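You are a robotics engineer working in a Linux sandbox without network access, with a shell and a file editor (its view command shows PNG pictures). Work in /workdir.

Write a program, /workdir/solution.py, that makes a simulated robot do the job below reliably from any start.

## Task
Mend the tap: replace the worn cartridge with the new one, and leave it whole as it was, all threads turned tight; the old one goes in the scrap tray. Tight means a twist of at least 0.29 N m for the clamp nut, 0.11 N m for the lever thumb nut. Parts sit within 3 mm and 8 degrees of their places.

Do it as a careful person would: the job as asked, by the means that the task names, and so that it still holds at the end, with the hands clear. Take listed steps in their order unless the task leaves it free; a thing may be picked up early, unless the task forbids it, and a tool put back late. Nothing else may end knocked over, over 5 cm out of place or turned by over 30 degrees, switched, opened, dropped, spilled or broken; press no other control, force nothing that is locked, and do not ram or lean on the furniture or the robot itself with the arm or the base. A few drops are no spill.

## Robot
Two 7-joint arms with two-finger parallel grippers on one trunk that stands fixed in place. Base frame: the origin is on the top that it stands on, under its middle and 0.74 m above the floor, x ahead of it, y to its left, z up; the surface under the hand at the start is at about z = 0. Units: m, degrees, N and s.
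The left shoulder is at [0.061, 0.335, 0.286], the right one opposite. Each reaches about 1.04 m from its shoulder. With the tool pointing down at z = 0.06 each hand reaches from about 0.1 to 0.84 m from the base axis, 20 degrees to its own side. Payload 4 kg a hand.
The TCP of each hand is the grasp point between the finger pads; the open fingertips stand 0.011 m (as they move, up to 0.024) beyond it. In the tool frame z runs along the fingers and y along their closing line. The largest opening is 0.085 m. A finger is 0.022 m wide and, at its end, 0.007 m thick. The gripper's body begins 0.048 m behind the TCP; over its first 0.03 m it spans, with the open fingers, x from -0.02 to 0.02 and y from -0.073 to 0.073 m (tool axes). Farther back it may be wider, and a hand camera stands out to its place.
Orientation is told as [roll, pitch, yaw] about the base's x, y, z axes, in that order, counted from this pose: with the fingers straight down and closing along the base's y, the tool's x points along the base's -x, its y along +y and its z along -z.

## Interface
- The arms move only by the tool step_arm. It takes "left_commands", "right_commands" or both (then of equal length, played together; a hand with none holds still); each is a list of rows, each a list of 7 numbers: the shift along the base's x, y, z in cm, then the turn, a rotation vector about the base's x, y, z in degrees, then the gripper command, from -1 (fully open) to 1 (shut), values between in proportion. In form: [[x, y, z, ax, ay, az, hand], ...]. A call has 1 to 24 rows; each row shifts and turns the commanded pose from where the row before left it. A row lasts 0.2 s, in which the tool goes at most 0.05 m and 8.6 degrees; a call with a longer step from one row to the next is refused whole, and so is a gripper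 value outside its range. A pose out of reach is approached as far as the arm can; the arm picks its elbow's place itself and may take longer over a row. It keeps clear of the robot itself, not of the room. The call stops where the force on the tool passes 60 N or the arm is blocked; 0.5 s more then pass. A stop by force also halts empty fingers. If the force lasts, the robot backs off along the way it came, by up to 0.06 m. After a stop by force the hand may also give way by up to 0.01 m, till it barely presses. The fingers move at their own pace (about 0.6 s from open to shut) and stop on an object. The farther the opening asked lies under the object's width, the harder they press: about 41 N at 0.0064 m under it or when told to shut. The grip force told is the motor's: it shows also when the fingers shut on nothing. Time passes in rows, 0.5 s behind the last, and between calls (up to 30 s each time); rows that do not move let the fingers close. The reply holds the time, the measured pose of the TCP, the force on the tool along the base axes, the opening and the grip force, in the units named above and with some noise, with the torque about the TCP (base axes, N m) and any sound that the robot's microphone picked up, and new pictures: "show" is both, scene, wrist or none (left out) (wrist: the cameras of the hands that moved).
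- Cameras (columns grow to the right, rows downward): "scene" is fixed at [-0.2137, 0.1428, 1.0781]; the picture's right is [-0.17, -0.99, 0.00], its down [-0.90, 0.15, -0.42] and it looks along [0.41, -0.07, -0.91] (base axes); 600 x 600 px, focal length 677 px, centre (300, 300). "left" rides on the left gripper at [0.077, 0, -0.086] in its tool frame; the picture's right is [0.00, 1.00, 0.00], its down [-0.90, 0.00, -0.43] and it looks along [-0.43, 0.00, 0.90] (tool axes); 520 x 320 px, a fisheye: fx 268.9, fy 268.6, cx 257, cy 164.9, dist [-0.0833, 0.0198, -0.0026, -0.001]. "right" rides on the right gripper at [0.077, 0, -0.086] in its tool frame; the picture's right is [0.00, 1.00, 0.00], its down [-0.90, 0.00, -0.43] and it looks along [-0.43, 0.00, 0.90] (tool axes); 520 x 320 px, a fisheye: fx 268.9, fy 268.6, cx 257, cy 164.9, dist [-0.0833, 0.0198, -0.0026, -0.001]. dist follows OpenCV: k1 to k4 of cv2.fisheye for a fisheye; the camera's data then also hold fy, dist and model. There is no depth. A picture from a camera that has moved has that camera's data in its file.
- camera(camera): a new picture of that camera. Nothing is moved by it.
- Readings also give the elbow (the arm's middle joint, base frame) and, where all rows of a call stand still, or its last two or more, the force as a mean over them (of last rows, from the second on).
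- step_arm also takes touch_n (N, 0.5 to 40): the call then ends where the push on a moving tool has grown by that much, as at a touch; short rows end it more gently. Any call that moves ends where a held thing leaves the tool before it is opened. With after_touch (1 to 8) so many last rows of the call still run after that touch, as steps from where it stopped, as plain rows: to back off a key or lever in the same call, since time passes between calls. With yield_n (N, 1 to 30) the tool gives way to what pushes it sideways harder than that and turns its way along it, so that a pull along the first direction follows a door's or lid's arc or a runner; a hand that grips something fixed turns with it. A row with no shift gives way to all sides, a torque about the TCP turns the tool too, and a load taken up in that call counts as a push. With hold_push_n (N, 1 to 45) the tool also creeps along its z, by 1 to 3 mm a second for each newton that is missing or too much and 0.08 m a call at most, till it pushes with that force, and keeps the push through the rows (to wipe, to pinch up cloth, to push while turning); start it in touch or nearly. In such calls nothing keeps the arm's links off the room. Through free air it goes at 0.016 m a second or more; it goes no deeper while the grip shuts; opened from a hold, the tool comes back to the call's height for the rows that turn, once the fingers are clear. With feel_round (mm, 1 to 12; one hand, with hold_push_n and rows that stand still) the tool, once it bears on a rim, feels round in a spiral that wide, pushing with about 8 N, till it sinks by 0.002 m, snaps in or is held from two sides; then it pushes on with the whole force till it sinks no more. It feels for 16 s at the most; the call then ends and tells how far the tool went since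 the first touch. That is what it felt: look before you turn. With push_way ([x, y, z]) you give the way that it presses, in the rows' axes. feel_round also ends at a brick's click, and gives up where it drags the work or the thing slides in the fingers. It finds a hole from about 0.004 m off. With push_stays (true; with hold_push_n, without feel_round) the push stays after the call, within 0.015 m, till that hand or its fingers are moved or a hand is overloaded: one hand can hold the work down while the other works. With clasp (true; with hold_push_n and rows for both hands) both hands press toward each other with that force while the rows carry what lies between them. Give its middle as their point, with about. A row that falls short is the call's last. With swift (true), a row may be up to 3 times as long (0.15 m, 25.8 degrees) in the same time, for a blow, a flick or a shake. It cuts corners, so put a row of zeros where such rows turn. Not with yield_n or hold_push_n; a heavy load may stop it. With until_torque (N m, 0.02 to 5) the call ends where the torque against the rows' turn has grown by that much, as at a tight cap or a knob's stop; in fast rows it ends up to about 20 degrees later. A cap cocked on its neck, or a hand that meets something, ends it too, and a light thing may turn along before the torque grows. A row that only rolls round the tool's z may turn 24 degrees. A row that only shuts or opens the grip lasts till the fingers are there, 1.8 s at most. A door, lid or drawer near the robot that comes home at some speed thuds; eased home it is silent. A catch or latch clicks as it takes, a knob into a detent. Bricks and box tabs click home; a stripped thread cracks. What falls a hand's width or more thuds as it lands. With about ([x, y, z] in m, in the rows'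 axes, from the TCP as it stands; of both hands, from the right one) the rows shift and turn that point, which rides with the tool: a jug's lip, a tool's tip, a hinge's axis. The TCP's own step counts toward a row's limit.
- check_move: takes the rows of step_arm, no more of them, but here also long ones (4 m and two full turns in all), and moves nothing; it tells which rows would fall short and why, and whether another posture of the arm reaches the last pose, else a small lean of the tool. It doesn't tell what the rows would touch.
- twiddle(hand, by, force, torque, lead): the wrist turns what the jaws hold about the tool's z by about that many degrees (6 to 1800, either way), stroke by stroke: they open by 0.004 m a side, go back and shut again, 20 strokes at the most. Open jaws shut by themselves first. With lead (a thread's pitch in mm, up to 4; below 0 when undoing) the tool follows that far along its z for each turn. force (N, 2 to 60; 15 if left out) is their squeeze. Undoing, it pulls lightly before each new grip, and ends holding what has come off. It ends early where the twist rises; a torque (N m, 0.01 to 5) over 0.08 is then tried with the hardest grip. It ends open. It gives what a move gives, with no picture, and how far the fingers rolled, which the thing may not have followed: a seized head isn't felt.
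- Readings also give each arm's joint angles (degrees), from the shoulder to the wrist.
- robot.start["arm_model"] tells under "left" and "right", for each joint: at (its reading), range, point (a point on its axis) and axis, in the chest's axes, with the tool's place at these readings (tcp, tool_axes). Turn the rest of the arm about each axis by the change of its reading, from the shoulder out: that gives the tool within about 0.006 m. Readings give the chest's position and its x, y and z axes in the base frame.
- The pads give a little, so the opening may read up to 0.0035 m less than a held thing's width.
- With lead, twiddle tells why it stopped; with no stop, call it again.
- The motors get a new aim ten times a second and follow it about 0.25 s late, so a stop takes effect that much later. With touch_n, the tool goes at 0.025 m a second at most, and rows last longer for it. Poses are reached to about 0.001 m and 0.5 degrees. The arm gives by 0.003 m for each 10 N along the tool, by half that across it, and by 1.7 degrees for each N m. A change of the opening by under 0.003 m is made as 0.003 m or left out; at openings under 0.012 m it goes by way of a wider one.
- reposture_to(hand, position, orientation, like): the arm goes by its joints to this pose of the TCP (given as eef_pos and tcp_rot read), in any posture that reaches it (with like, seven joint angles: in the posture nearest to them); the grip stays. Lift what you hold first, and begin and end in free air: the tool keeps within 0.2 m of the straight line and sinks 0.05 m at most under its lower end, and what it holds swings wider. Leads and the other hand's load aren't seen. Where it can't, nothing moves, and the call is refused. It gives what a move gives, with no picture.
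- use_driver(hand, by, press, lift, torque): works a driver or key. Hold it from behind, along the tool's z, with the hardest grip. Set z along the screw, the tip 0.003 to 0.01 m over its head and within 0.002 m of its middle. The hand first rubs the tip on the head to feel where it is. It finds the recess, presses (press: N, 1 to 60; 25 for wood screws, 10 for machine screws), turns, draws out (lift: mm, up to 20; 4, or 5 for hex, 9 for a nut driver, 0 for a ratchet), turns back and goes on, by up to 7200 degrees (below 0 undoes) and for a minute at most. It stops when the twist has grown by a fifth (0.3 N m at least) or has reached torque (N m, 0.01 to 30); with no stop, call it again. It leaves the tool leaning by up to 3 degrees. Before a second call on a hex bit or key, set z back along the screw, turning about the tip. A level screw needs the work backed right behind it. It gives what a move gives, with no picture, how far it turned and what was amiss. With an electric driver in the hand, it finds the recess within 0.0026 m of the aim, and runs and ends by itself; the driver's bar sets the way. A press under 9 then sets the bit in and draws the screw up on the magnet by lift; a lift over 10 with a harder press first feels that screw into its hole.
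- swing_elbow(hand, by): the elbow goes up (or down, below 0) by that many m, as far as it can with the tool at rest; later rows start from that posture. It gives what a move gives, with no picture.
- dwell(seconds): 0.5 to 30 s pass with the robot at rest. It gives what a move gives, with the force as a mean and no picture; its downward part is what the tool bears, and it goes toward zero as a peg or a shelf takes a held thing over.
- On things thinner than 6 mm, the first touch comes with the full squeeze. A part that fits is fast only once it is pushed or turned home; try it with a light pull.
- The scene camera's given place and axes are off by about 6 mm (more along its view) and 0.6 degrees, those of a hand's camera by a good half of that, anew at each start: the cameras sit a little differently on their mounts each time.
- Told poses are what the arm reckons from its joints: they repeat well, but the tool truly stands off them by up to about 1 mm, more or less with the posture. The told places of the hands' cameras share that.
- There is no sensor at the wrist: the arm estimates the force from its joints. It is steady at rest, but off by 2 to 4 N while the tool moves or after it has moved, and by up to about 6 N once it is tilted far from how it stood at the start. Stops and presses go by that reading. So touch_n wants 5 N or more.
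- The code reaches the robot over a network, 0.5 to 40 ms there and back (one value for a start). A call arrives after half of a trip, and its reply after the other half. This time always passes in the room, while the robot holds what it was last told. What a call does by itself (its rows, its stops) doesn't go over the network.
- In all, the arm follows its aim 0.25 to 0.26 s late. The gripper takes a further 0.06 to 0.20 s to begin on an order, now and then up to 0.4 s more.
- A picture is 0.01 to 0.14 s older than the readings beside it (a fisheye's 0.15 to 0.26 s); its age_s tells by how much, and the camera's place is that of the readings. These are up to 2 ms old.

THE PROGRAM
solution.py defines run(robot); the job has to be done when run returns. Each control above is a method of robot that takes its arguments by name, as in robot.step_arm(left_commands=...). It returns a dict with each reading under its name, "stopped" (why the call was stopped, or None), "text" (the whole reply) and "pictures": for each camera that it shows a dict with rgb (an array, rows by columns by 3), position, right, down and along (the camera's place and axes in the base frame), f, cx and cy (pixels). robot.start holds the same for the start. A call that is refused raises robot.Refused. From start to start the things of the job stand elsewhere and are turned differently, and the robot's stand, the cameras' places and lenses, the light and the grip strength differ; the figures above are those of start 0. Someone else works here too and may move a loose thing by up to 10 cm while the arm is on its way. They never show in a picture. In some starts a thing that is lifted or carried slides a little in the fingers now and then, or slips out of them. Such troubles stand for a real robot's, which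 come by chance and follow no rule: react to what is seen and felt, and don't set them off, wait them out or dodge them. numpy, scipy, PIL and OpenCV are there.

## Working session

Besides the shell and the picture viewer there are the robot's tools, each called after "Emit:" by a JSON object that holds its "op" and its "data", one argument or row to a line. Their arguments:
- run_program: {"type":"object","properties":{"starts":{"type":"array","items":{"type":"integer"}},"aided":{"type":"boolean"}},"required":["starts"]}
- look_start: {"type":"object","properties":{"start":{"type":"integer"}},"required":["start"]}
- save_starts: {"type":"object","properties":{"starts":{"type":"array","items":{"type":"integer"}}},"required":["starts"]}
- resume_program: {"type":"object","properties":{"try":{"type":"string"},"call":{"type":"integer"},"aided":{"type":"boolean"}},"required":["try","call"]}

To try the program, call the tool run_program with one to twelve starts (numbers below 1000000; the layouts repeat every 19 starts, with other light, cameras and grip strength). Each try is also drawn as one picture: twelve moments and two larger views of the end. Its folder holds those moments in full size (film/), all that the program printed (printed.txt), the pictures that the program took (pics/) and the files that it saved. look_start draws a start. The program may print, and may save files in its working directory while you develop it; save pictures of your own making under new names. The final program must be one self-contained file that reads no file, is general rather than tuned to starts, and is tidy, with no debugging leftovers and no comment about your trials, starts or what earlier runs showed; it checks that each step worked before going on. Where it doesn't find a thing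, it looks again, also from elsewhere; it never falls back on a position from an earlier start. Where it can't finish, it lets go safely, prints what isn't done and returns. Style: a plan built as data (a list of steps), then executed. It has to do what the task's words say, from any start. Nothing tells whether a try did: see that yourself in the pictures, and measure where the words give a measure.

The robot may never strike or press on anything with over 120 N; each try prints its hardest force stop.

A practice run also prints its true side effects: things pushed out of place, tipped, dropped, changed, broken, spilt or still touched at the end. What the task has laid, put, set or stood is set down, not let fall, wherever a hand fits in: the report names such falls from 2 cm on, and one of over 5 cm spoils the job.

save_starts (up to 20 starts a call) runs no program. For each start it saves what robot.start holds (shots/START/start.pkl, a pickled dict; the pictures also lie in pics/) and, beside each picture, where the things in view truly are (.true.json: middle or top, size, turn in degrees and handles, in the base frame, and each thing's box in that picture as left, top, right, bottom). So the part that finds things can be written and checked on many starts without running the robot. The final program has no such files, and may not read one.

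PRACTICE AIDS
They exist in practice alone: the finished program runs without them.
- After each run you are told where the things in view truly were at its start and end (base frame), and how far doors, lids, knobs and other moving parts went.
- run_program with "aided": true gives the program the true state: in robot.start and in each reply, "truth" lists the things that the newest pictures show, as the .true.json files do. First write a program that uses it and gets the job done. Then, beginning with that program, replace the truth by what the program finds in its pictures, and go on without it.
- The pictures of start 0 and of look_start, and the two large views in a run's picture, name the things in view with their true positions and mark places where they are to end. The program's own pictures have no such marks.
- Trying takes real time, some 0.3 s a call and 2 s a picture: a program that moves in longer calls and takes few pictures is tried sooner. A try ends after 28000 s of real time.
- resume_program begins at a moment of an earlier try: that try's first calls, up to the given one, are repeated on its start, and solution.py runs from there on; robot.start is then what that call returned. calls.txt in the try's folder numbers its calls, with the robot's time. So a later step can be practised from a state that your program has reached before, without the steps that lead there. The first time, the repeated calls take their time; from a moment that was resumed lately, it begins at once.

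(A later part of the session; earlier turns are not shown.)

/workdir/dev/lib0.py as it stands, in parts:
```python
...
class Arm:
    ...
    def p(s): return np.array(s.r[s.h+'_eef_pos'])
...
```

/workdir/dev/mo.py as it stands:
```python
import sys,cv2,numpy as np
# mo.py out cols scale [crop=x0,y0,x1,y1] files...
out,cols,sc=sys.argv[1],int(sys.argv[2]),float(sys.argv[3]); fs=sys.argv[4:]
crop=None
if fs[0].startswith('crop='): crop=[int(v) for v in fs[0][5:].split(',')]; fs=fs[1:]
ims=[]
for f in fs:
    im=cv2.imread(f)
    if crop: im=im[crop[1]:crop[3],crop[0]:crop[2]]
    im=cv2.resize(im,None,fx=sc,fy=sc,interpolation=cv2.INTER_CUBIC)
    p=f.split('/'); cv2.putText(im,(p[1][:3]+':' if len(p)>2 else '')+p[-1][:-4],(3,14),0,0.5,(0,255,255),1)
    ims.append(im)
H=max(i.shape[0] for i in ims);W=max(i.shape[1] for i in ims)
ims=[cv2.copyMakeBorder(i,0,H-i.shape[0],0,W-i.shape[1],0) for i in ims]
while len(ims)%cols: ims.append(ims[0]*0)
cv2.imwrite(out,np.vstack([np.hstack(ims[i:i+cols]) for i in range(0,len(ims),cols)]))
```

```bash
cd /workdir; cat > dev/reach.py <<'E'
import pickle,json,numpy as np
for s in range(19):
    d=pickle.load(open(f'shots/{s}/start.pkl','rb'))
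    T={}
    for c in ('scene','left','right'):
        for th in json.load(open(f'shots/{s}/pics/000_{c}.true.json'))['things']: T[th['name']]=th
    def dist(p,z,sy): 
        h=np.hypot(p[0]-0.06,p[1]-sy); return round(float(np.hypot(h,z+0.3095-0.286)),3)
    t=T['lever cap']['centre']; c=T['new cartridge']['centre']; y=T['scrap tray'].get('top',T['scrap tray'].get('centre'))
    print(s,'tap R',dist(t,.144,-.33),dist(t,.26,-.33),'L',dist(t,.144,.33),'| cart R',dist(c,.066,-.33),'L',dist(c,.066,.33),'| tray R',dist(y,.07,-.33),'L',dist(y,.07,.33), 'tape',T.get('masking tape',{}).get('centre'),[k for k in T if k not in('new cartridge','tap lever','tap dome','lever cap','scrap tray','leaflet','masking tape')], d['right_joint angles'],d['left_joint angles'])
E
python3 dev/reach.py; python3 dev/mo.py dev/a.png 3 2.5 crop=160,100,360,290 runs/007_start10/ring6.png runs/007_start10/ring7.png runs/002_start0/cart0.png
```

```text
0 tap R 0.517 0.565 L 0.309 | cart R 0.441 L 0.25 | tray R 0.274 L 0.565 tape [0.53, 0.73, 0.013] [] [41.1, 15.3, -0.5, 61.9, 0.1, 102.7, 138.5] [14.2, 15.2, 40.2, 85.2, -9.8, 83.1, -153.8]
1 tap R 0.578 0.622 L 0.311 | cart R 0.47 L 0.231 | tray R 0.222 L 0.515 tape None [] [50.1, 21.8, 3.9, 72.2, -1.4, 86.1, 133.5] [49.7, 17.8, 82.9, 91.6, -17.8, 86.2, -146.0]
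2 tap R 0.668 0.706 L 0.277 | cart R 0.455 L 0.299 | tray R 0.322 L 0.455 tape None [] [52.2, 25.8, 2.2, 70.2, -1.0, 83.9, 129.9] [-7.0, 5.9, 23.4, 81.1, -2.3, 93.5, -149.7]
3 tap R 0.557 0.602 L 0.372 | cart R 0.427 L 0.444 | tray R 0.334 L 0.389 tape None [] [35.5, 11.0, -3.4, 69.5, 0.7, 99.7, 141.3] [56.1, -13.0, 26.2, 91.1, 5.8, 100.6, 150.6]
4 tap R 0.517 0.565 L 0.309 | cart R 0.574 L 0.147 | tray R 0.307 L 0.407 tape None [] [46.6, 20.4, 0.8, 78.5, -0.4, 81.0, 134.2] [-1.8, 2.4, 25.7, 87.5, -1.1, 90.3, -152.5]
5 tap R 0.642 0.681 L 0.329 | cart R 0.532 L 0.243 | tray R 0.426 L 0.449 tape None [] [52.0, 25.1, 2.5, 67.8, -1.1, 87.2, 130.4] [15.1, 11.7, 44.5, 79.4, -8.3, 92.1, -151.5]
6 tap R 0.607 0.649 L 0.256 | cart R 0.465 L 0.23 | tray R 0.362 L 0.492 tape None [] [47.2, 21.7, 1.3, 54.3, -0.4, 104.3, 134.1] [-25.0, -2.6, -4.7, 84.1, -0.2, 98.5, -159.7]
7 tap R 0.623 0.663 L 0.29 | cart R 0.737 L 0.241 | tray R 0.348 L 0.457 tape None [] [52.4, 28.1, 0.5, 48.8, -0.2, 102.8, 128.2] [-63.5, -5.3, -32.8, 88.1, -2.9, 96.3, -149.6]
8 tap R 0.516 0.565 L 0.401 | cart R 0.408 L 0.485 | tray R 0.297 L 0.666 tape None [] [20.8, 1.5, -9.8, 80.9, 0.2, 97.6, 149.6] [-0.1, 17.7, -36.0, 81.2, 10.3, 84.4, 144.5]
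9 tap R 0.596 0.638 L 0.226 | cart R 0.432 L 0.273 | tray R 0.308 L 0.431 tape [0.48, 0.83, 0.013] [] [52.9, 25.7, 3.3, 64.5, -1.4, 89.8, 130.1] [-18.9, 17.3, 26.3, 76.2, -7.6, 88.3, -135.6]
10 tap R 0.642 0.681 L 0.329 | cart R 0.494 L 0.251 | tray R 0.276 L 0.469 tape None [] [50.6, 22.3, 4.3, 63.2, -1.6, 94.6, 133.2] [-6.6, 4.9, 28.5, 92.0, -2.3, 83.7, -144.8]
11 tap R 0.557 0.602 L 0.372 | cart R 0.461 L 0.467 | tray R 0.294 L 0.456 tape None [] [25.2, 11.5, -16.3, 85.4, 3.2, 83.6, 138.4] [28.0, -1.0, -0.4, 86.3, 0.0, 94.7, 151.6]
12 tap R 0.578 0.622 L 0.311 | cart R 0.434 L 0.38 | tray R 0.306 L 0.53 tape None [] [42.5, 14.8, 1.3, 68.5, -0.4, 96.7, 138.7] [57.9, -12.4, 27.7, 92.6, 5.7, 98.3, 150.0]
13 tap R 0.623 0.663 L 0.29 | cart R 0.439 L 0.345 | tray R 0.274 L 0.449 tape None [] [36.3, 29.9, -31.3, 57.2, 15.2, 96.4, 117.6] [3.4, 4.8, 22.6, 92.2, -1.8, 83.3, -160.8]
14 tap R 0.599 0.641 L 0.348 | cart R 0.341 L 0.438 | tray R 0.423 L 0.623 tape None [] [38.6, 10.9, 0.2, 71.8, -0.1, 97.3, 141.6] [107.2, -21.2, 72.4, 95.5, 20.4, 91.2, 144.4]
15 tap R 0.473 0.525 L 0.343 | cart R 0.287 L 0.437 | tray R 0.248 L 0.614 tape None [] [26.8, -2.4, 0.0, 83.3, 0.0, 99.1, 153.2] [27.0, 9.1, -11.9, 80.3, 1.9, 90.8, 141.3]
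16 tap R 0.578 0.622 L 0.311 | cart R 0.433 L 0.379 | tray R 0.317 L 0.5 tape None [] [31.8, 25.5, -7.4, 58.6, 3.2, 96.1, 141.8] [116.9, -35.6, 60.1, 92.0, 31.5, 104.9, 126.7]
17 tap R 0.642 0.681 L 0.329 | cart R 0.491 L 0.394 | tray R 0.371 L 0.359 tape None [] [50.1, 24.8, 0.1, 71.8, -0.1, 83.4, 130.1] [-6.3, 3.0, 22.5, 91.8, -1.1, 85.5, -151.1]
18 tap R 0.516 0.565 L 0.401 | cart R 0.343 L 0.445 | tray R 0.264 L 0.606 tape None [] [27.9, -0.5, -1.1, 91.5, 0.1, 89.1, 151.0] [3.6, 14.8, -27.5, 82.1, 6.8, 84.7, 149.0]
```

View /workdir/runs/010_start10/film.png

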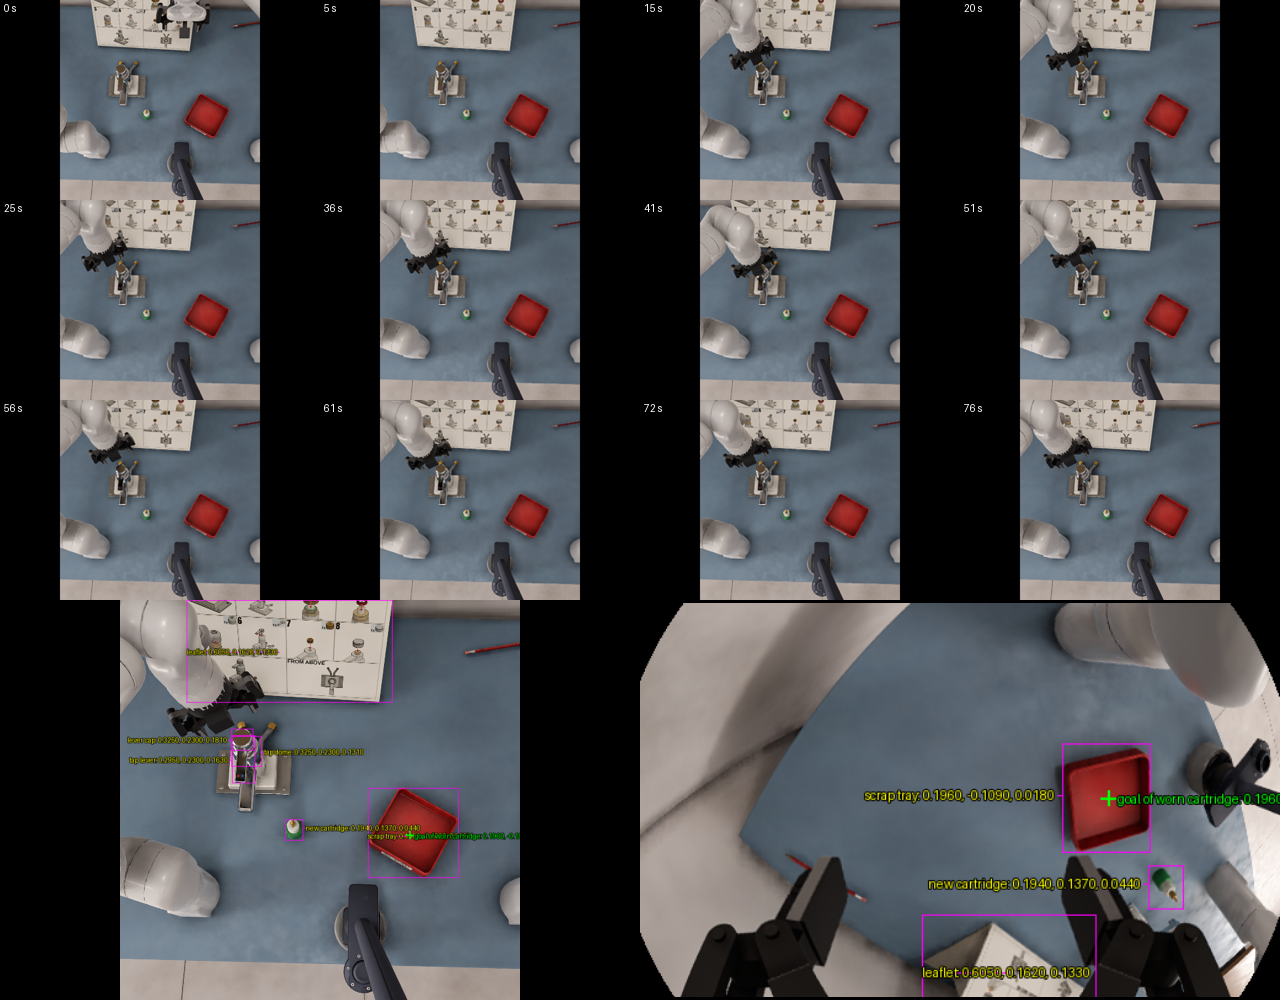

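```bash
cd /workdir; cat > dev/lib1.py <<'E'
import numpy as np, cv2, pickle, time
from scipy.spatial.transform import Rotation as Rot
R0=np.diag([-1.,1.,-1.])
def rpy(r,p,y): return Rot.from_euler('xyz',[r,p,y],degrees=True).as_matrix()@R0
def g_of(w): return float(np.clip(1-2*w/0.085,-1,1))
def wrap(a,per=360): return (a+per/2)%per-per/2
def tip(w):
    y=0.037-(0.085-w)/2
    return 0.011+np.sqrt(0.0571**2-y*y)-0.0435
class Arm:
    def __init__(s,robot,hand):
        s.robot=robot; s.h=hand; s.r=robot.start; s.sign=1 if hand=='right' else -1
        s.sh=np.array([0.06,-0.33*s.sign]); s.sync()
        s.g=1. if s.r[hand+'_grasp_force']>5 else g_of(s.r[hand+'_opening']); s.quiet=False
    def sync(s):
        s.cp=s.p.copy(); s.cR=s.R.copy(); s.yaw=s.r[s.h+'_tcp_rot'][2]
    def val(s,k): return s.r[s.h+'_'+k]
    @property
    def p(s): return np.array(s.val('eef_pos'))
    @property
    def R(s): return rpy(*s.val('tcp_rot'))
    @property
    def F(s): return np.array(s.val('contact_force'))
    @property
    def q7(s): return s.val('joint angles')[6]
    def bearing(s,p): return np.degrees(np.arctan2(p[1]-s.sh[1],p[0]-s.sh[0]))
    def yaw_for(s,p,q7): return s.yaw+s.bearing(p)-s.bearing(s.cp)+s.sign*(q7-s.q7)
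    def easy(s,p,yaw,per=360,q7=0):
        m=s.yaw_for(p,q7); return m+wrap(yaw-m,per)
    def log(s,tag=''):
        r=s.r;h=s.h
        f=lambda k,m=1,d=1:' '.join(f'{v*m:.{d}f}' for v in np.atleast_1d(r[h+'_'+k]))
        print(f"{tag} t{r['t']:.0f} p {f('eef_pos',1000)} r {f('tcp_rot')} F {f('contact_force')} T {f('ft_torque',1,2)} o {f('opening',1000)} g{f('grasp_force',1,0)} |q {f('joint angles',1,0)}")
        extra=[l for l in r['text'].split('\n') if not l.startswith(("left_","right_","t:","chest","left joints","right joints","stops so far","hardest"))]
        if extra: print('   ',[e[:160] for e in extra])
    def rows(s,rows,tag='',**k):
        s.r=s.robot.step_arm(**{s.h+'_commands':[[float(v) for v in r] for r in rows]},**k)
        s.g=rows[-1][6]; s.log(tag)
        if s.r['stopped'] or 'out of reach' in s.r['text'] or 'hold_push_n' in k: s.sync(); return False
        for r in rows:
            s.cp=s.cp+np.array(r[:3])/100; s.cR=Rot.from_rotvec(r[3:6],degrees=True).as_matrix()@s.cR; s.yaw+=r[5]
        return True
    def go(s,p=None,yaw=None,g=None,v=0.04,w=8,tag='go',lean=0,**k):
        p=s.cp if p is None else np.array(p,float); yaw=s.yaw if yaw is None else yaw; g=s.g if g is None else g
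        d=p-s.cp; dy=yaw-s.yaw
        if np.linalg.norm(d)<1e-6 and w==8: w=20
        R=rpy(0,lean,yaw); fix=Rot.from_matrix(s.cR.T@Rot.from_euler('z',-dy,degrees=True).as_matrix()@R).as_rotvec(degrees=True)
        n=max(1,int(np.ceil(max(np.linalg.norm(d)/v,np.hypot(dy,np.linalg.norm(fix))/w))))
        Rs=[Rot.from_euler('z',dy*i/n,degrees=True).as_matrix()@s.cR@Rot.from_rotvec(fix*i/n,degrees=True).as_matrix() for i in range(n+1)]
        rows=[list(d*100/n)+list(Rot.from_matrix(Rs[i+1]@Rs[i].T).as_rotvec(degrees=True))+[g] for i in range(n)]
        for i in range(0,n,24):
            if not s.rows(rows[i:i+24],tag,**k): return False
        s.yaw=yaw; return True
    def z(s,z,**k): return s.go([s.cp[0],s.cp[1],z],**k)
    def grip(s,g,tag='grip'): return s.rows([[0,0,0,0,0,0,g]],tag)
    def pic(s,name,cam=None):
        cam=cam or s.h
        r=s.robot.camera(camera=cam); P=dict(r['pictures'][cam]); P['tcp']=s.p; P['R']=s.R; P['truth']=r.get('truth'); P['opening']=s.val('opening')
        pickle.dump(P,open(f'{name}.pkl','wb')); cv2.imwrite(f'{name}.png',P['rgb'][:,:,::-1]); return P
    def call(s,name,**k):
        s.r=getattr(s.robot,name)(**k); s.log(name); s.sync(); return s.r
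def only(P,*names):
    o=None
    for t in P['truth'] or []:
        if any(n in t['name'] for n in names) and 'centre' in t: print('   TRUTH',t['name'],t['centre'],'yaw',t['yaw'],'tilt',t['tilt'],t['foot_top_z']); o=t
    return o
# name: width, foot z on tap, height, tip height above foot
PARTS={'cap':(0.037,0.173,0.017,0.002),'thumb':(0.02,0.172,0.011,0.0015),'tap lever':(0.04,0.154,0.018,0.003),'dome':(0.055,0.112,0.039,0.012),
       'ring':(0.034,0.135,0.010,0.0015),'clamp':(0.05,0.119,0.016,0.003),'worn':(0.024,0.095,0.089,0.042),'new':(0.024,0.095,0.089,0.042)}
def hold_z(n): w,f,h,t=PARTS[n]; return t+tip(w)
E
cat dev/lib1.py > solution.py; cat >> solution.py <<'E'
def run(robot):
    T={t['name']:t for t in robot.start['truth']}
    X,Y=T['lever cap']['centre'][:2]
    b=Arm(robot,'left'); p=(0.25,0.68,0.40); b.go(p,b.yaw_for(p,np.clip(b.q7,-90,90)))
    a=Arm(robot,'right'); a.r=b.r
    spots={'cap':(0.42,0.08),'thumb':(0.42,-0.01),'tap lever':(0.42,-0.1),'dome':(0.42,-0.2),'ring':(0.32,0.06),'clamp':(0.32,-0.03)}
    def park(n,xy,yaw):
        a.z(0.25); a.go((*xy,0.25),yaw); a.z(hold_z(n)+0.01); a.z(hold_z(n)-0.005,v=0.002,touch_n=5,tag='touch')
        a.grip(g_of(PARTS[n][0]+0.015)); a.z(0.10); only(a.pic('table_'+n[:5]),n); a.z(0.25)
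    def unscrew(n,pitch):
        w=PARTS[n][0]
        for k in range(10):
            a.go(yaw=a.yaw_for(a.cp,-135),g=g_of(w+0.012)); a.grip(1)
            a.go(a.cp+[0,0,pitch*270/360],a.yaw+270,w=20,tag='turn')
            z0=a.p[2]; a.z(a.cp[2]+0.003,tag='lift')
            if a.p[2]-z0>0.0017: return
            a.z(a.cp[2]-0.003); a.grip(g_of(w+0.012))
    for n in ['cap','thumb','tap lever','dome','ring','clamp','worn']:
        w,f,h,t=PARTS[n]; print('##',n)
        yaw=a.easy((X,Y),{'tap lever':0}.get(n,-90))
        a.go((X,Y,0.25),yaw,g=g_of(min(0.085,w+0.02))); a.z(f+hold_z(n)+0.03); a.pic('tap_'+n[:5]); a.z(f+hold_z(n))
        if n=='thumb': unscrew(n,0.0008)
        elif n=='clamp': unscrew(n,0.0015)
        else: a.grip(1)
        a.z(a.cp[2]+0.015,v=0.003,tag='pull'); a.z(0.25); only(a.pic('held_'+n[:5]),n)
        xy=spots.get(n,T['scrap tray'].get('top',T['scrap tray'].get('centre'))[:2])
        park(n,xy,a.easy(xy,0 if n=='tap lever' else -90))
    c=T['new cartridge']; xy=c['centre'][:2]
    a.go((*xy,0.25),a.easy(xy,c['yaw'],180),g=g_of(0.045)); a.z(0.10); a.pic('new0'); a.z(hold_z('new')); a.grip(1); a.pic('new1'); a.z(0.28)
    a.go((X,Y,0.28),a.easy((X,Y),-90,180)); only(a.pic('new2'),'new')
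E
```

```text
(no output)
```

Emit:
{"op": "run_program", "data": {
  "starts": [10],
  "aided": true
}}

```text
start 10: the program ran to its end; ended at 292 s after 188 calls; force stops 0; side effects: wr cartridge is still touched; picture: runs/011_start10/film.png
truly, at the start (base frame, m): new cartridge middle [0.194, 0.137, 0.044], turned -50.0 degrees; tap lever middle [0.295, 0.23, 0.163], turned -90.0 degrees; tap dome middle [0.325, 0.23, 0.131], turned -90.0 degrees; lever cap middle [0.325, 0.23, 0.181], turned -90.0 degrees; scrap tray top [0.196, -0.109, 0.004], turned -120.0 degrees; leaflet middle [0.605, 0.162, 0.133], turned -92.0 degrees; scrap tray middle [0.196, -0.109, 0.018], turned -120.0 degrees
truly, at the end (base frame, m): new cartridge middle [0.324, 0.229, 0.258], turned -90.0 degrees; heat stop ring middle [0.321, 0.06, 0.005], turned -90.0 degrees; tap lever middle [0.392, -0.1, 0.009], turned -90.0 degrees; clamp nut middle [0.319, -0.028, 0.008], turned 43.0 degrees; tap dome middle [0.419, -0.199, 0.019], turned -90.0 degrees; lever thumb nut middle [0.421, -0.007, 0.006], turned -134.0 degrees; lever cap middle [0.42, 0.08, 0.009], turned -90.0 degrees; worn cartridge middle [0.197, -0.109, 0.048], turned -90.0 degrees; scrap tray top [0.196, -0.109, 0.004], turned -120.0 degrees; leaflet middle [0.605, 0.162, 0.133], turned -92.0 degrees
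44 26 91 13
go t268 p 325.4 230.2 192.1 r -0.1 -0.2 -90.3 F -1.0 -1.1 1.1 T -0.01 -0.21 0.01 o 44.7 g0 |q 51 53 -36 53 28 82 11
go t269 p 325.3 230.1 161.8 r -0.2 -0.2 -90.2 F 0.4 0.2 -0.6 T -0.17 0.11 0.03 o 44.7 g0 |q 51 54 -35 56 28 78 10
grip t270 p 325.4 230.2 161.3 r -0.2 -0.3 -90.3 F 0.2 0.3 0.0 T -0.19 0.05 0.05 o 24.1 g50 |q 51 54 -35 56 28 78 10
pull t272 p 325.6 229.9 176.6 r -0.2 -0.2 -90.3 F -0.4 0.2 -1.0 T -0.16 -0.07 0.03 o 24.1 g50 |q 51 53 -35 54 28 80 10
go t273 p 325.4 229.6 250.7 r -0.2 -0.3 -90.2 F -0.7 -0.1 -0.4 T -0.17 -0.21 0.05 o 24.1 g50 |q 53 51 -35 45 26 91 13
   TRUTH worn cartridge [0.325, 0.23, 0.228] yaw -90.0 tilt 0 [0.184, 0.273]
go t274 p 325.3 229.7 250.2 r -0.2 -0.3 -90.3 F -0.5 -0.1 -0.3 T -0.17 -0.17 0.06 o 24.1 g50 |q 53 51 -35 45 26 91 13
go t277 p 196.7 -109.6 250.5 r 0.0 0.0 -90.3 F 0.7 0.1 -0.8 T -0.20 0.06 0.00 o 24.1 g49 |q 12 -2 -44 119 -2 62 35
go t278 p 195.7 -109.4 76.3 r 0.1 -0.1 -90.2 F -0.2 -0.3 1.1 T 0.04 -0.14 0.08 o 24.1 g50 |q 34 24 -30 138 31 24 -1
touch t280 p 197.0 -109.1 70.6 r 0.0 -0.1 -90.3 F 1.4 -0.6 0.8 T -0.01 0.12 -0.02 o 24.1 g49 |q 35 25 -29 138 32 23 -2
    ["stopped in row 5 (right hand): the force on the tool changed by as much as was asked; the commanded pose now lies on the row's line, as far along as the tool go"]
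grip t281 p 197.0 -109.2 70.5 r 0.0 -0.1 -90.3 F 1.5 -0.5 0.2 T 0.00 0.11 -0.02 o 39.7 g0 |q 35 25 -29 138 32 23 -2
go t281 p 197.2 -108.6 100.5 r 0.2 0.0 -90.3 F 0.8 -1.4 -0.6 T -0.03 0.08 0.08 o 39.7 g0 |q 29 20 -36 136 25 30 4
   TRUTH worn cartridge [0.197, -0.109, 0.048] yaw -90.0 tilt 0 [0.004, 0.093]
go t283 p 196.3 -108.6 250.1 r 0.1 0.1 -90.3 F -0.3 0.0 -1.5 T -0.18 -0.04 0.03 o 39.7 g0 |q 10 -2 -46 119 -2 62 35
go t285 p 194.1 137.7 249.6 r 0.0 -0.1 -49.8 F -0.7 -1.4 -0.4 T 0.10 -0.10 -0.02 o 45.5 g0 |q 45 36 -51 81 28 76 33
go t286 p 193.1 137.2 100.1 r 0.0 -0.1 -49.9 F 1.0 -0.7 0.1 T 0.01 0.09 0.01 o 45.5 g0 |q 48 46 -44 94 37 56 25
go t287 p 193.2 137.5 65.8 r 0.0 -0.1 -49.9 F -0.3 -1.0 -0.6 T 0.01 -0.14 0.10 o 45.5 g0 |q 49 49 -42 96 40 52 23
grip t288 p 193.1 137.6 65.8 r 0.0 -0.1 -49.9 F -0.3 -1.1 -0.3 T 0.01 -0.13 0.09 o 24.1 g50 |q 49 49 -42 96 40 52 23
go t290 p 193.4 137.1 280.3 r 0.0 -0.1 -49.9 F 0.0 -0.7 -0.5 T -0.07 -0.03 0.08 o 24.1 g49 |q 45 34 -52 77 27 81 34
go t292 p 325.0 230.3 279.6 r 0.0 0.0 -90.0 F 0.8 -0.8 -1.3 T -0.07 0.01 0.00 o 24.1 g49 |q 54 50 -37 40 28 95 14
   TRUTH new cartridge [0.324, 0.229, 0.258] yaw -90.0 tilt 0 [0.214, 0.302]
```

```bash
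cd /workdir; r=$(ls -d runs/* | tail -1); grep -v "^go\|^grip\|stopped in row .* changed" $r/printed.txt | cut -c1-150 | head -90; tail -1 $r/calls.txt
```

```text
## cap
pull t10 p 325.5 228.9 213.4 r 0.0 0.1 -90.0 F -0.4 -1.6 -0.4 T 0.08 -0.02 0.00 o 36.8 g50 |q 72 48 20 53 -15 82 34
    ['heard: pop']
   TRUTH lever cap [0.325, 0.23, 0.234] yaw -90.0 tilt 0 [0.225, 0.242]
touch t17 p 420.3 78.9 25.5 r 0.0 0.0 -90.0 F 0.5 -0.5 2.1 T -0.13 0.04 0.07 o 36.8 g50 |q 58 51 17 85 -18 47 55
   TRUTH lever cap [0.42, 0.08, 0.009] yaw -90.0 tilt 0 [0.0, 0.017]
## thumb
turn t35 p 325.8 229.8 198.4 r -0.1 0.0 12.2 F 1.5 -4.7 1.2 T -0.02 -0.10 0.00 o 19.1 g50 |q 45 58 -57 52 46 88 105
lift t36 p 325.8 229.8 198.4 r -0.1 0.1 12.3 F 1.8 -3.8 -3.2 T 0.13 -0.07 0.02 o 19.1 g50 |q 45 58 -57 52 46 88 105
turn t47 p 326.5 230.7 198.0 r 0.0 -0.4 42.1 F 1.8 -0.8 -0.3 T 0.15 -0.40 0.00 o 19.1 g50 |q 44 59 -62 52 49 89 133
lift t48 p 326.6 230.7 198.0 r 0.0 -0.3 42.0 F 2.3 0.9 -5.4 T 0.12 -0.44 -0.02 o 19.1 g50 |q 44 59 -62 52 49 89 134
turn t60 p 326.2 230.5 197.8 r 0.0 -0.4 43.8 F 3.4 -1.6 0.1 T 0.01 0.06 -0.01 o 19.1 g50 |q 44 60 -63 53 51 90 134
lift t61 p 326.2 230.5 197.8 r 0.0 -0.4 43.7 F 3.1 -0.5 -4.3 T 0.05 -0.06 -0.01 o 19.1 g50 |q 44 60 -63 53 51 90 134
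turn t73 p 326.4 230.5 198.4 r -0.1 -0.2 44.6 F 2.4 -0.1 -1.5 T -0.17 -0.24 0.13 o 19.1 g50 |q 44 60 -65 52 52 91 135
lift t74 p 326.4 230.5 198.4 r 0.0 -0.1 44.5 F 2.0 0.5 -4.9 T -0.18 -0.28 0.14 o 19.1 g50 |q 44 60 -65 52 52 91 135
turn t86 p 326.9 230.8 198.2 r 0.0 -0.2 44.8 F 1.8 -1.8 -0.1 T 0.16 -0.36 0.05 o 19.1 g50 |q 44 60 -63 52 51 90 136
lift t86 p 326.9 230.8 198.2 r -0.1 -0.2 44.8 F 2.6 -0.5 -3.8 T 0.19 -0.35 0.05 o 19.1 g50 |q 44 60 -63 52 51 90 136
turn t98 p 326.1 230.4 198.7 r 0.0 -0.3 44.6 F 0.3 -0.5 -0.6 T -0.05 -0.22 0.02 o 19.1 g50 |q 44 60 -65 52 52 91 135
lift t99 p 325.9 230.1 199.7 r 0.0 -0.2 44.5 F 0.8 0.5 -2.0 T -0.07 -0.31 0.08 o 19.1 g50 |q 44 60 -65 52 52 91 135
turn t111 p 325.8 230.1 197.9 r 0.0 -0.1 45.0 F 2.8 -0.2 -1.4 T -0.11 -0.14 0.03 o 19.1 g50 |q 45 59 -61 52 49 89 136
lift t112 p 325.6 230.1 200.0 r 0.0 -0.2 45.0 F 1.9 -0.1 -2.6 T -0.08 -0.09 -0.05 o 19.1 g50 |q 45 59 -61 52 49 89 136
pull t113 p 324.6 230.5 215.6 r 0.0 -0.2 44.9 F -0.4 -1.2 -1.6 T 0.05 -0.08 0.10 o 19.1 g50 |q 45 58 -61 50 48 91 137
   TRUTH lever thumb nut [0.323, 0.23, 0.229] yaw 0.0 tilt 1 [0.223, 0.235]
touch t123 p 420.7 -9.2 24.2 r 0.0 0.0 -89.4 F 0.2 -2.1 0.3 T 0.19 0.02 -0.04 o 19.1 g50 |q 23 49 -30 98 34 42 20
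   TRUTH lever thumb nut [0.421, -0.007, 0.006] yaw -134.0 tilt 0 [0.0, 0.011]
## tap lever
pull t134 p 324.1 229.5 194.2 r 0.0 0.0 -0.4 F 0.3 -0.8 -2.4 T -0.02 0.06 0.03 o 40.0 g50 |q 46 57 -53 53 42 86 94
   TRUTH tap lever [0.295, 0.23, 0.232] yaw -90.0 tilt 2 [0.221, 0.243]
touch t143 p 420.4 -100.9 25.5 r -0.1 0.1 -0.4 F -0.6 -2.0 0.9 T 0.19 -0.14 0.05 o 40.0 g49 |q 2 52 -48 109 55 46 99
   TRUTH tap lever [0.392, -0.1, 0.009] yaw -90.0 tilt 0 [0.0, 0.018]
## dome
pull t155 p 325.0 230.2 159.9 r 0.0 -0.2 -89.9 F 0.7 -0.3 -1.3 T 0.08 -0.27 0.09 o 54.8 g50 |q 52 53 -32 56 26 77 11
    ['heard: pop']
   TRUTH tap dome [0.324, 0.23, 0.238] yaw -90.0 tilt 1 [0.218, 0.257]
touch t163 p 418.7 -199.4 32.1 r 0.0 -0.2 -89.9 F -0.4 -0.3 1.1 T 0.03 -0.10 0.07 o 54.8 g49 |q 3 39 -24 118 32 29 40
   TRUTH tap dome [0.419, -0.199, 0.019] yaw -90.0 tilt 0 [0.0, 0.039]
## ring
pull t175 p 326.4 229.4 175.4 r 0.1 0.1 -89.9 F -0.8 -0.8 -0.9 T -0.04 -0.16 0.03 o 33.9 g50 |q 51 52 -33 55 26 78 11
   TRUTH heat stop ring [0.325, 0.23, 0.23] yaw -90.0 tilt 0 [0.225, 0.235]
touch t182 p 321.3 59.5 25.4 r 0.1 0.0 -89.9 F -0.5 0.1 0.3 T -0.26 -0.12 0.01 o 33.9 g50 |q 38 47 -28 101 32 40 6
   TRUTH heat stop ring [0.321, 0.06, 0.005] yaw -90.0 tilt 0 [0.0, 0.01]
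## clamp
turn t197 p 326.7 230.1 143.9 r 0.0 -0.1 34.8 F 2.1 -0.3 -4.7 T 0.10 -0.24 0.10 o 48.7 g50 |q 43 62 -60 58 51 83 124
lift t198 p 326.7 230.1 143.9 r 0.0 -0.1 34.9 F 2.6 2.1 -9.2 T -0.26 -0.46 0.08 o 48.7 g50 |q 43 62 -60 58 51 83 124
turn t210 p 326.1 230.0 144.8 r 0.0 -0.3 45.9 F 1.5 -2.6 -0.6 T -0.16 -0.17 -0.09 o 49.6 g50 |q 42 64 -64 58 54 84 134
lift t211 p 326.1 230.0 144.9 r 0.0 -0.2 45.8 F 2.7 -0.7 -5.5 T 0.12 0.11 -0.04 o 49.6 g49 |q 42 64 -64 58 54 84 134
turn t223 p 325.9 230.1 146.6 r 0.0 -0.2 47.2 F 1.6 0.7 -3.7 T -0.33 -0.38 0.01 o 49.6 g50 |q 42 64 -64 57 54 85 135
lift t224 p 325.9 230.1 146.7 r 0.0 -0.2 47.2 F 2.6 2.4 -8.5 T -0.29 -0.29 0.03 o 49.6 g50 |q 43 64 -64 57 54 85 135
turn t236 p 326.8 230.8 148.6 r 0.0 -0.1 47.2 F 2.5 -1.4 -3.1 T 0.15 -0.08 -0.02 o 49.6 g50 |q 43 63 -64 57 54 85 135
lift t237 p 326.8 230.8 148.6 r 0.1 -0.1 47.2 F 3.7 2.6 -7.8 T 0.23 -0.07 -0.02 o 49.6 g48 |q 43 63 -64 57 54 85 135
turn t249 p 325.3 230.0 150.8 r -0.1 -0.1 46.9 F 2.8 -1.2 -0.6 T -0.02 -0.05 0.05 o 49.6 g50 |q 43 62 -62 57 52 84 136
lift t250 p 323.9 230.3 152.7 r 0.1 0.0 46.8 F 0.9 0.3 -0.6 T -0.15 0.07 0.08 o 49.6 g50 |q 43 62 -62 57 52 84 136
pull t252 p 324.8 230.0 168.2 r 0.1 0.0 46.7 F 0.1 0.5 -0.2 T -0.14 -0.09 0.10 o 49.6 g50 |q 44 61 -62 55 51 86 136
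   TRUTH clamp nut [0.323, 0.23, 0.234] yaw 180.0 tilt 1 [0.226, 0.243]
touch t262 p 319.0 -28.8 24.8 r 0.0 0.2 -89.6 F -0.3 -0.9 0.4 T -0.09 0.04 0.02 o 49.6 g49 |q 30 42 -27 115 36 31 8
   TRUTH clamp nut [0.319, -0.028, 0.008] yaw 43.0 tilt 0 [0.0, 0.016]
## worn
pull t272 p 325.6 229.9 176.6 r -0.2 -0.2 -90.3 F -0.4 0.2 -1.0 T -0.16 -0.07 0.03 o 24.1 g50 |q 51 53 -35 54 28 80 10
   TRUTH worn cartridge [0.325, 0.23, 0.228] yaw -90.0 tilt 0 [0.184, 0.273]
touch t280 p 197.0 -109.1 70.6 r 0.0 -0.1 -90.3 F 1.4 -0.6 0.8 T -0.01 0.12 -0.02 o 24.1 g49 |q 35 25 -29 138 32 23 -2
   TRUTH worn cartridge [0.197, -0.109, 0.048] yaw -90.0 tilt 0 [0.004, 0.093]
   TRUTH new cartridge [0.324, 0.229, 0.258] yaw -90.0 tilt 0 [0.214, 0.302]
188 291.7 s camera
```

```bash
cd /workdir; cat dev/lib1.py > solution.py; cat >> solution.py <<'E'
def run(robot):
    a=Arm(robot,'right'); X,Y=0.325,0.23
    H=hold_z('new'); log=a.log; a.log=lambda t='':None
    y0=a.yaw
    for dx,dy,dyaw in [(0,0,0),(1.5,0,0),(-1.5,0,0),(3,0,0),(-3,0,0),(0,1.5,0),(0,-1.5,0),(0,3,0),(0,-3,0),(0.5,0.5,4),(0.5,0.5,8),(0.5,0.5,-4),(0.5,0.5,-8),(0.5,0.5,14)]:
        a.go((X+dx/1000,Y+dy/1000,H+0.137),y0+dyaw)
        p0=a.p
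        a.z(H+0.092,v=0.002,touch_n=8)
        print(dx,dy,dyaw,'from',np.round((p0-[X,Y,H])*1000,1),'to',np.round((a.p-[X,Y,H])*1000,1),a.F,a.val('tcp_rot'),a.val('ft_torque'),a.val('opening'),[l for l in a.r['text'].split('\n') if 'heard' in l])
        a.z(H+0.137)
    only(a.pic('new3'),'new')
E
```

```text
(no output)
```

Emit:
{"op": "resume_program", "data": {
  "try": "runs/011_start10",
  "call": 188,
  "aided": true
}}

```text
start 10: the program ran to its end; ended at 368 s after 43 calls; force stops 0; side effects: wr cartridge is still touched; picture: runs/012_start10/film.png
truly, at the start (base frame, m): new cartridge middle [0.194, 0.137, 0.044], turned -50.0 degrees; tap lever middle [0.295, 0.23, 0.163], turned -90.0 degrees; tap dome middle [0.325, 0.23, 0.131], turned -90.0 degrees; lever cap middle [0.325, 0.23, 0.181], turned -90.0 degrees; scrap tray top [0.196, -0.109, 0.004], turned -120.0 degrees; leaflet middle [0.605, 0.162, 0.133], turned -92.0 degrees; scrap tray middle [0.196, -0.109, 0.018], turned -120.0 degrees
truly, at the end (base frame, m): new cartridge middle [0.324, 0.23, 0.181], turned -77.0 degrees; heat stop ring middle [0.321, 0.06, 0.005], turned -90.0 degrees; tap lever middle [0.392, -0.1, 0.009], turned -90.0 degrees; clamp nut middle [0.319, -0.028, 0.008], turned 43.0 degrees; tap dome middle [0.419, -0.199, 0.019], turned -90.0 degrees; lever thumb nut middle [0.421, -0.007, 0.006], turned -134.0 degrees; lever cap middle [0.42, 0.08, 0.009], turned -90.0 degrees; worn cartridge middle [0.197, -0.109, 0.048], turned -90.0 degrees; scrap tray top [0.196, -0.109, 0.004], turned -120.0 degrees; leaflet middle [0.605, 0.162, 0.133], turned -92.0 degrees; scrap tray middle [0.196, -0.109, 0.018], turned -120.0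 degrees
0 0 0 from [ -0.4   0.5 137.3] to [-0.1  0.8 94.8] [2.9 0.3 5.1] [0.3, 0.2, -90.0] [-0.02, 0.04, 0.15] 0.0241 []
1.5 0 0 from [  0.8  -0.5 135.3] to [ 0.7  0.5 94.8] [ 0.4 -0.7  0.6] [0.0, -0.1, -90.0] [0.03, 0.03, 0.05] 0.0241 []
-1.5 0 0 from [ -1.2  -0.5 136.7] to [ 0.1  0.4 95.1] [2.7 0.3 4. ] [0.3, 0.2, -90.0] [0.07, -0.09, 0.03] 0.0241 []
3 0 0 from [  3.4  -0.5 135.6] to [ 1.5  0.4 95. ] [-2.6 -1.4  1.2] [-0.4, 0.0, -90.0] [0.15, 0.03, 0.05] 0.0241 []
-3 0 0 from [ -1.5  -0.9 137. ] to [-0.2  0.1 95.2] [3.  0.4 5.5] [0.6, 0.3, -90.0] [-0.14, -0.09, 0.04] 0.0241 []
0 1.5 0 from [  2.4   1.  136.1] to [  0.8   0.4 125. ] [1.  0.  1.1] [0.2, 0.0, -90.0] [-0.17, 0.24, 0.05] 0.0241 []
0 -1.5 0 from [  1.4  -1.4 137.7] to [ 0.4 -0.4 95.5] [0.8 2.  4.9] [0.3, 0.3, -90.0] [-0.14, 0.18, 0.09] 0.0241 []
0 3 0 from [  0.5   3.4 136.2] to [  0.9   3.  127.1] [ 0.  -0.7  1.1] [0.3, 0.0, -90.0] [-0.15, 0.01, -0.1] 0.0241 []
0 -3 0 from [ -1.2  -3.3 136.2] to [  1.   -1.7 105.7] [ 1.1  1.1 -1.4] [-0.2, 0.1, -90.6] [-0.03, 0.0, 0.06] 0.0241 []
0.5 0.5 4 from [ -0.6  -0.6 138.1] to [ -0.3  -1.2 125.6] [ 0.1 -1.1 -1.2] [0.0, -0.1, -86.1] [-0.11, -0.14, 0.04] 0.0241 []
0.5 0.5 8 from [-1.000e-01  7.000e-01  1.371e+02] to [  0.6   0.6 126.4] [ 1.7 -1.6  1.7] [0.0, 0.0, -82.1] [0.01, 0.21, 0.01] 0.0241 []
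0.5 0.5 -4 from [  0.4   1.  136.9] to [  0.9   1.3 126.6] [-0.9 -1.2  0.6] [0.0, 0.0, -93.8] [-0.07, -0.17, -0.04] 0.0241 []
0.5 0.5 -8 from [1.000e-01 2.000e-01 1.374e+02] to [ 2.000e-01 -1.000e-01  1.263e+02] [ 1.  -1.5  0.6] [0.1, 0.2, -98.0] [0.09, 0.04, -0.02] 0.0241 []
0.5 0.5 14 from [  0.2   0.7 136.4] to [  0.4   0.8 126.4] [-0.5 -2.   1. ] [-0.1, -0.2, -76.4] [0.11, -0.1, 0.13] 0.0241 []
   TRUTH new cartridge [0.324, 0.23, 0.181] yaw -77.0 tilt 7 [0.134, 0.227]
```

```bash
cd /workdir; r=runs/011_start10; python3 dev/mo.py dev/a.png 4 2.2 crop=160,100,360,290 $r/new?.png $r/held*.png $r/table_[rt]*.png
```

```text
(no output)
```

View /workdir/dev/a.png

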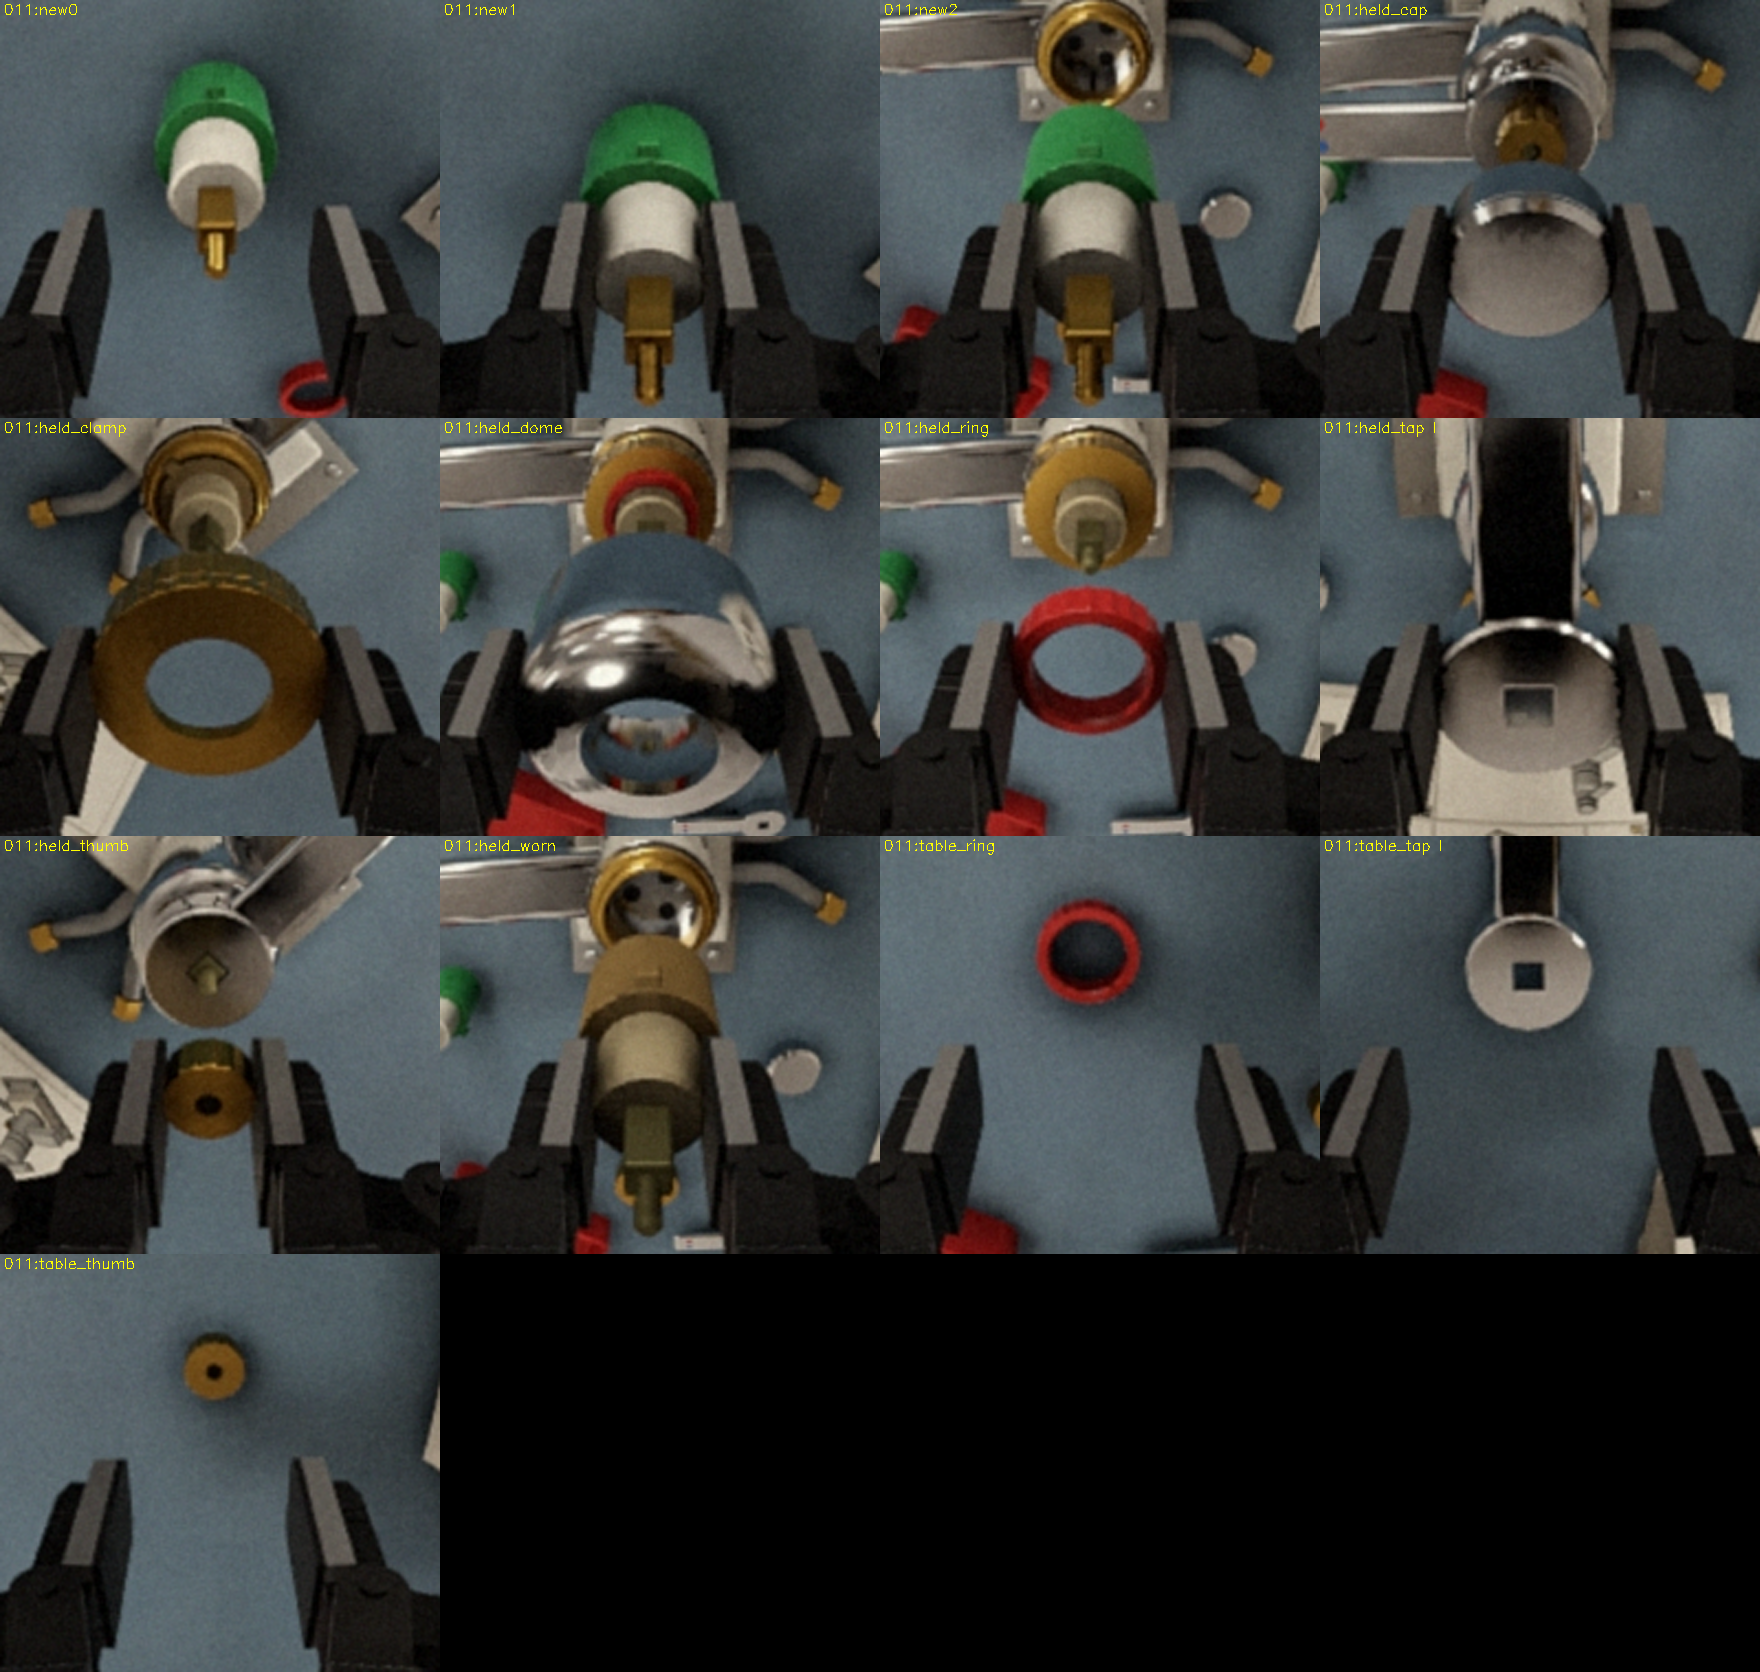

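```bash
cd /workdir; cat >> dev/lib1.py <<'E'
def fetch(a,n,xy,yaw,centre=True):
    w=PARTS[n][0]; op=g_of(min(0.085,w+0.02))
    a.z(0.25); a.go((*xy,0.25),yaw+(90 if centre else 0),g=op); a.z(hold_z(n))
    if centre:
        a.grip(1); a.grip(op); a.go(yaw=yaw)
    a.grip(1); p=a.p; a.z(0.25); return p
E
cat dev/lib1.py > solution.py; cat >> solution.py <<'E'
def run(robot):
    a=Arm(robot,'right'); X,Y=0.325,0.23
    H=hold_z('new')
    a.go((X+0.0005,Y+0.0003,H+0.137)); a.z(H+0.092,v=0.002,touch_n=8,tag='ins'); a.grip(g_of(0.04)); a.z(0.25); only(a.pic('c1'),'new')
    n='clamp'; H=hold_z(n); xy=(0.319,-0.028)
    fetch(a,n,xy,a.easy(xy,-90)); 
    a.go((X,Y,0.25),a.yaw_for((X,Y),100)); only(a.pic('c2'),n)
    a.z(H+0.19); a.z(H+0.115,v=0.003,touch_n=6,tag='ins'); only(a.pic('c3'),n)
    for k in range(5):
        for j in range(4):
            a.go(a.cp-[0,0,0.0015*60/360],a.yaw-60,w=15,tag='turn')
        z0=a.p[2]; a.z(a.cp[2]+0.002,tag='lift'); a.z(a.cp[2]-0.002,tag='down'); only(a.pic(f'c4_{k}'),n)
        a.grip(g_of(0.062)); a.go(yaw=a.yaw+240); a.grip(1)
        if k==2: break
E
```

```text
(no output)
```

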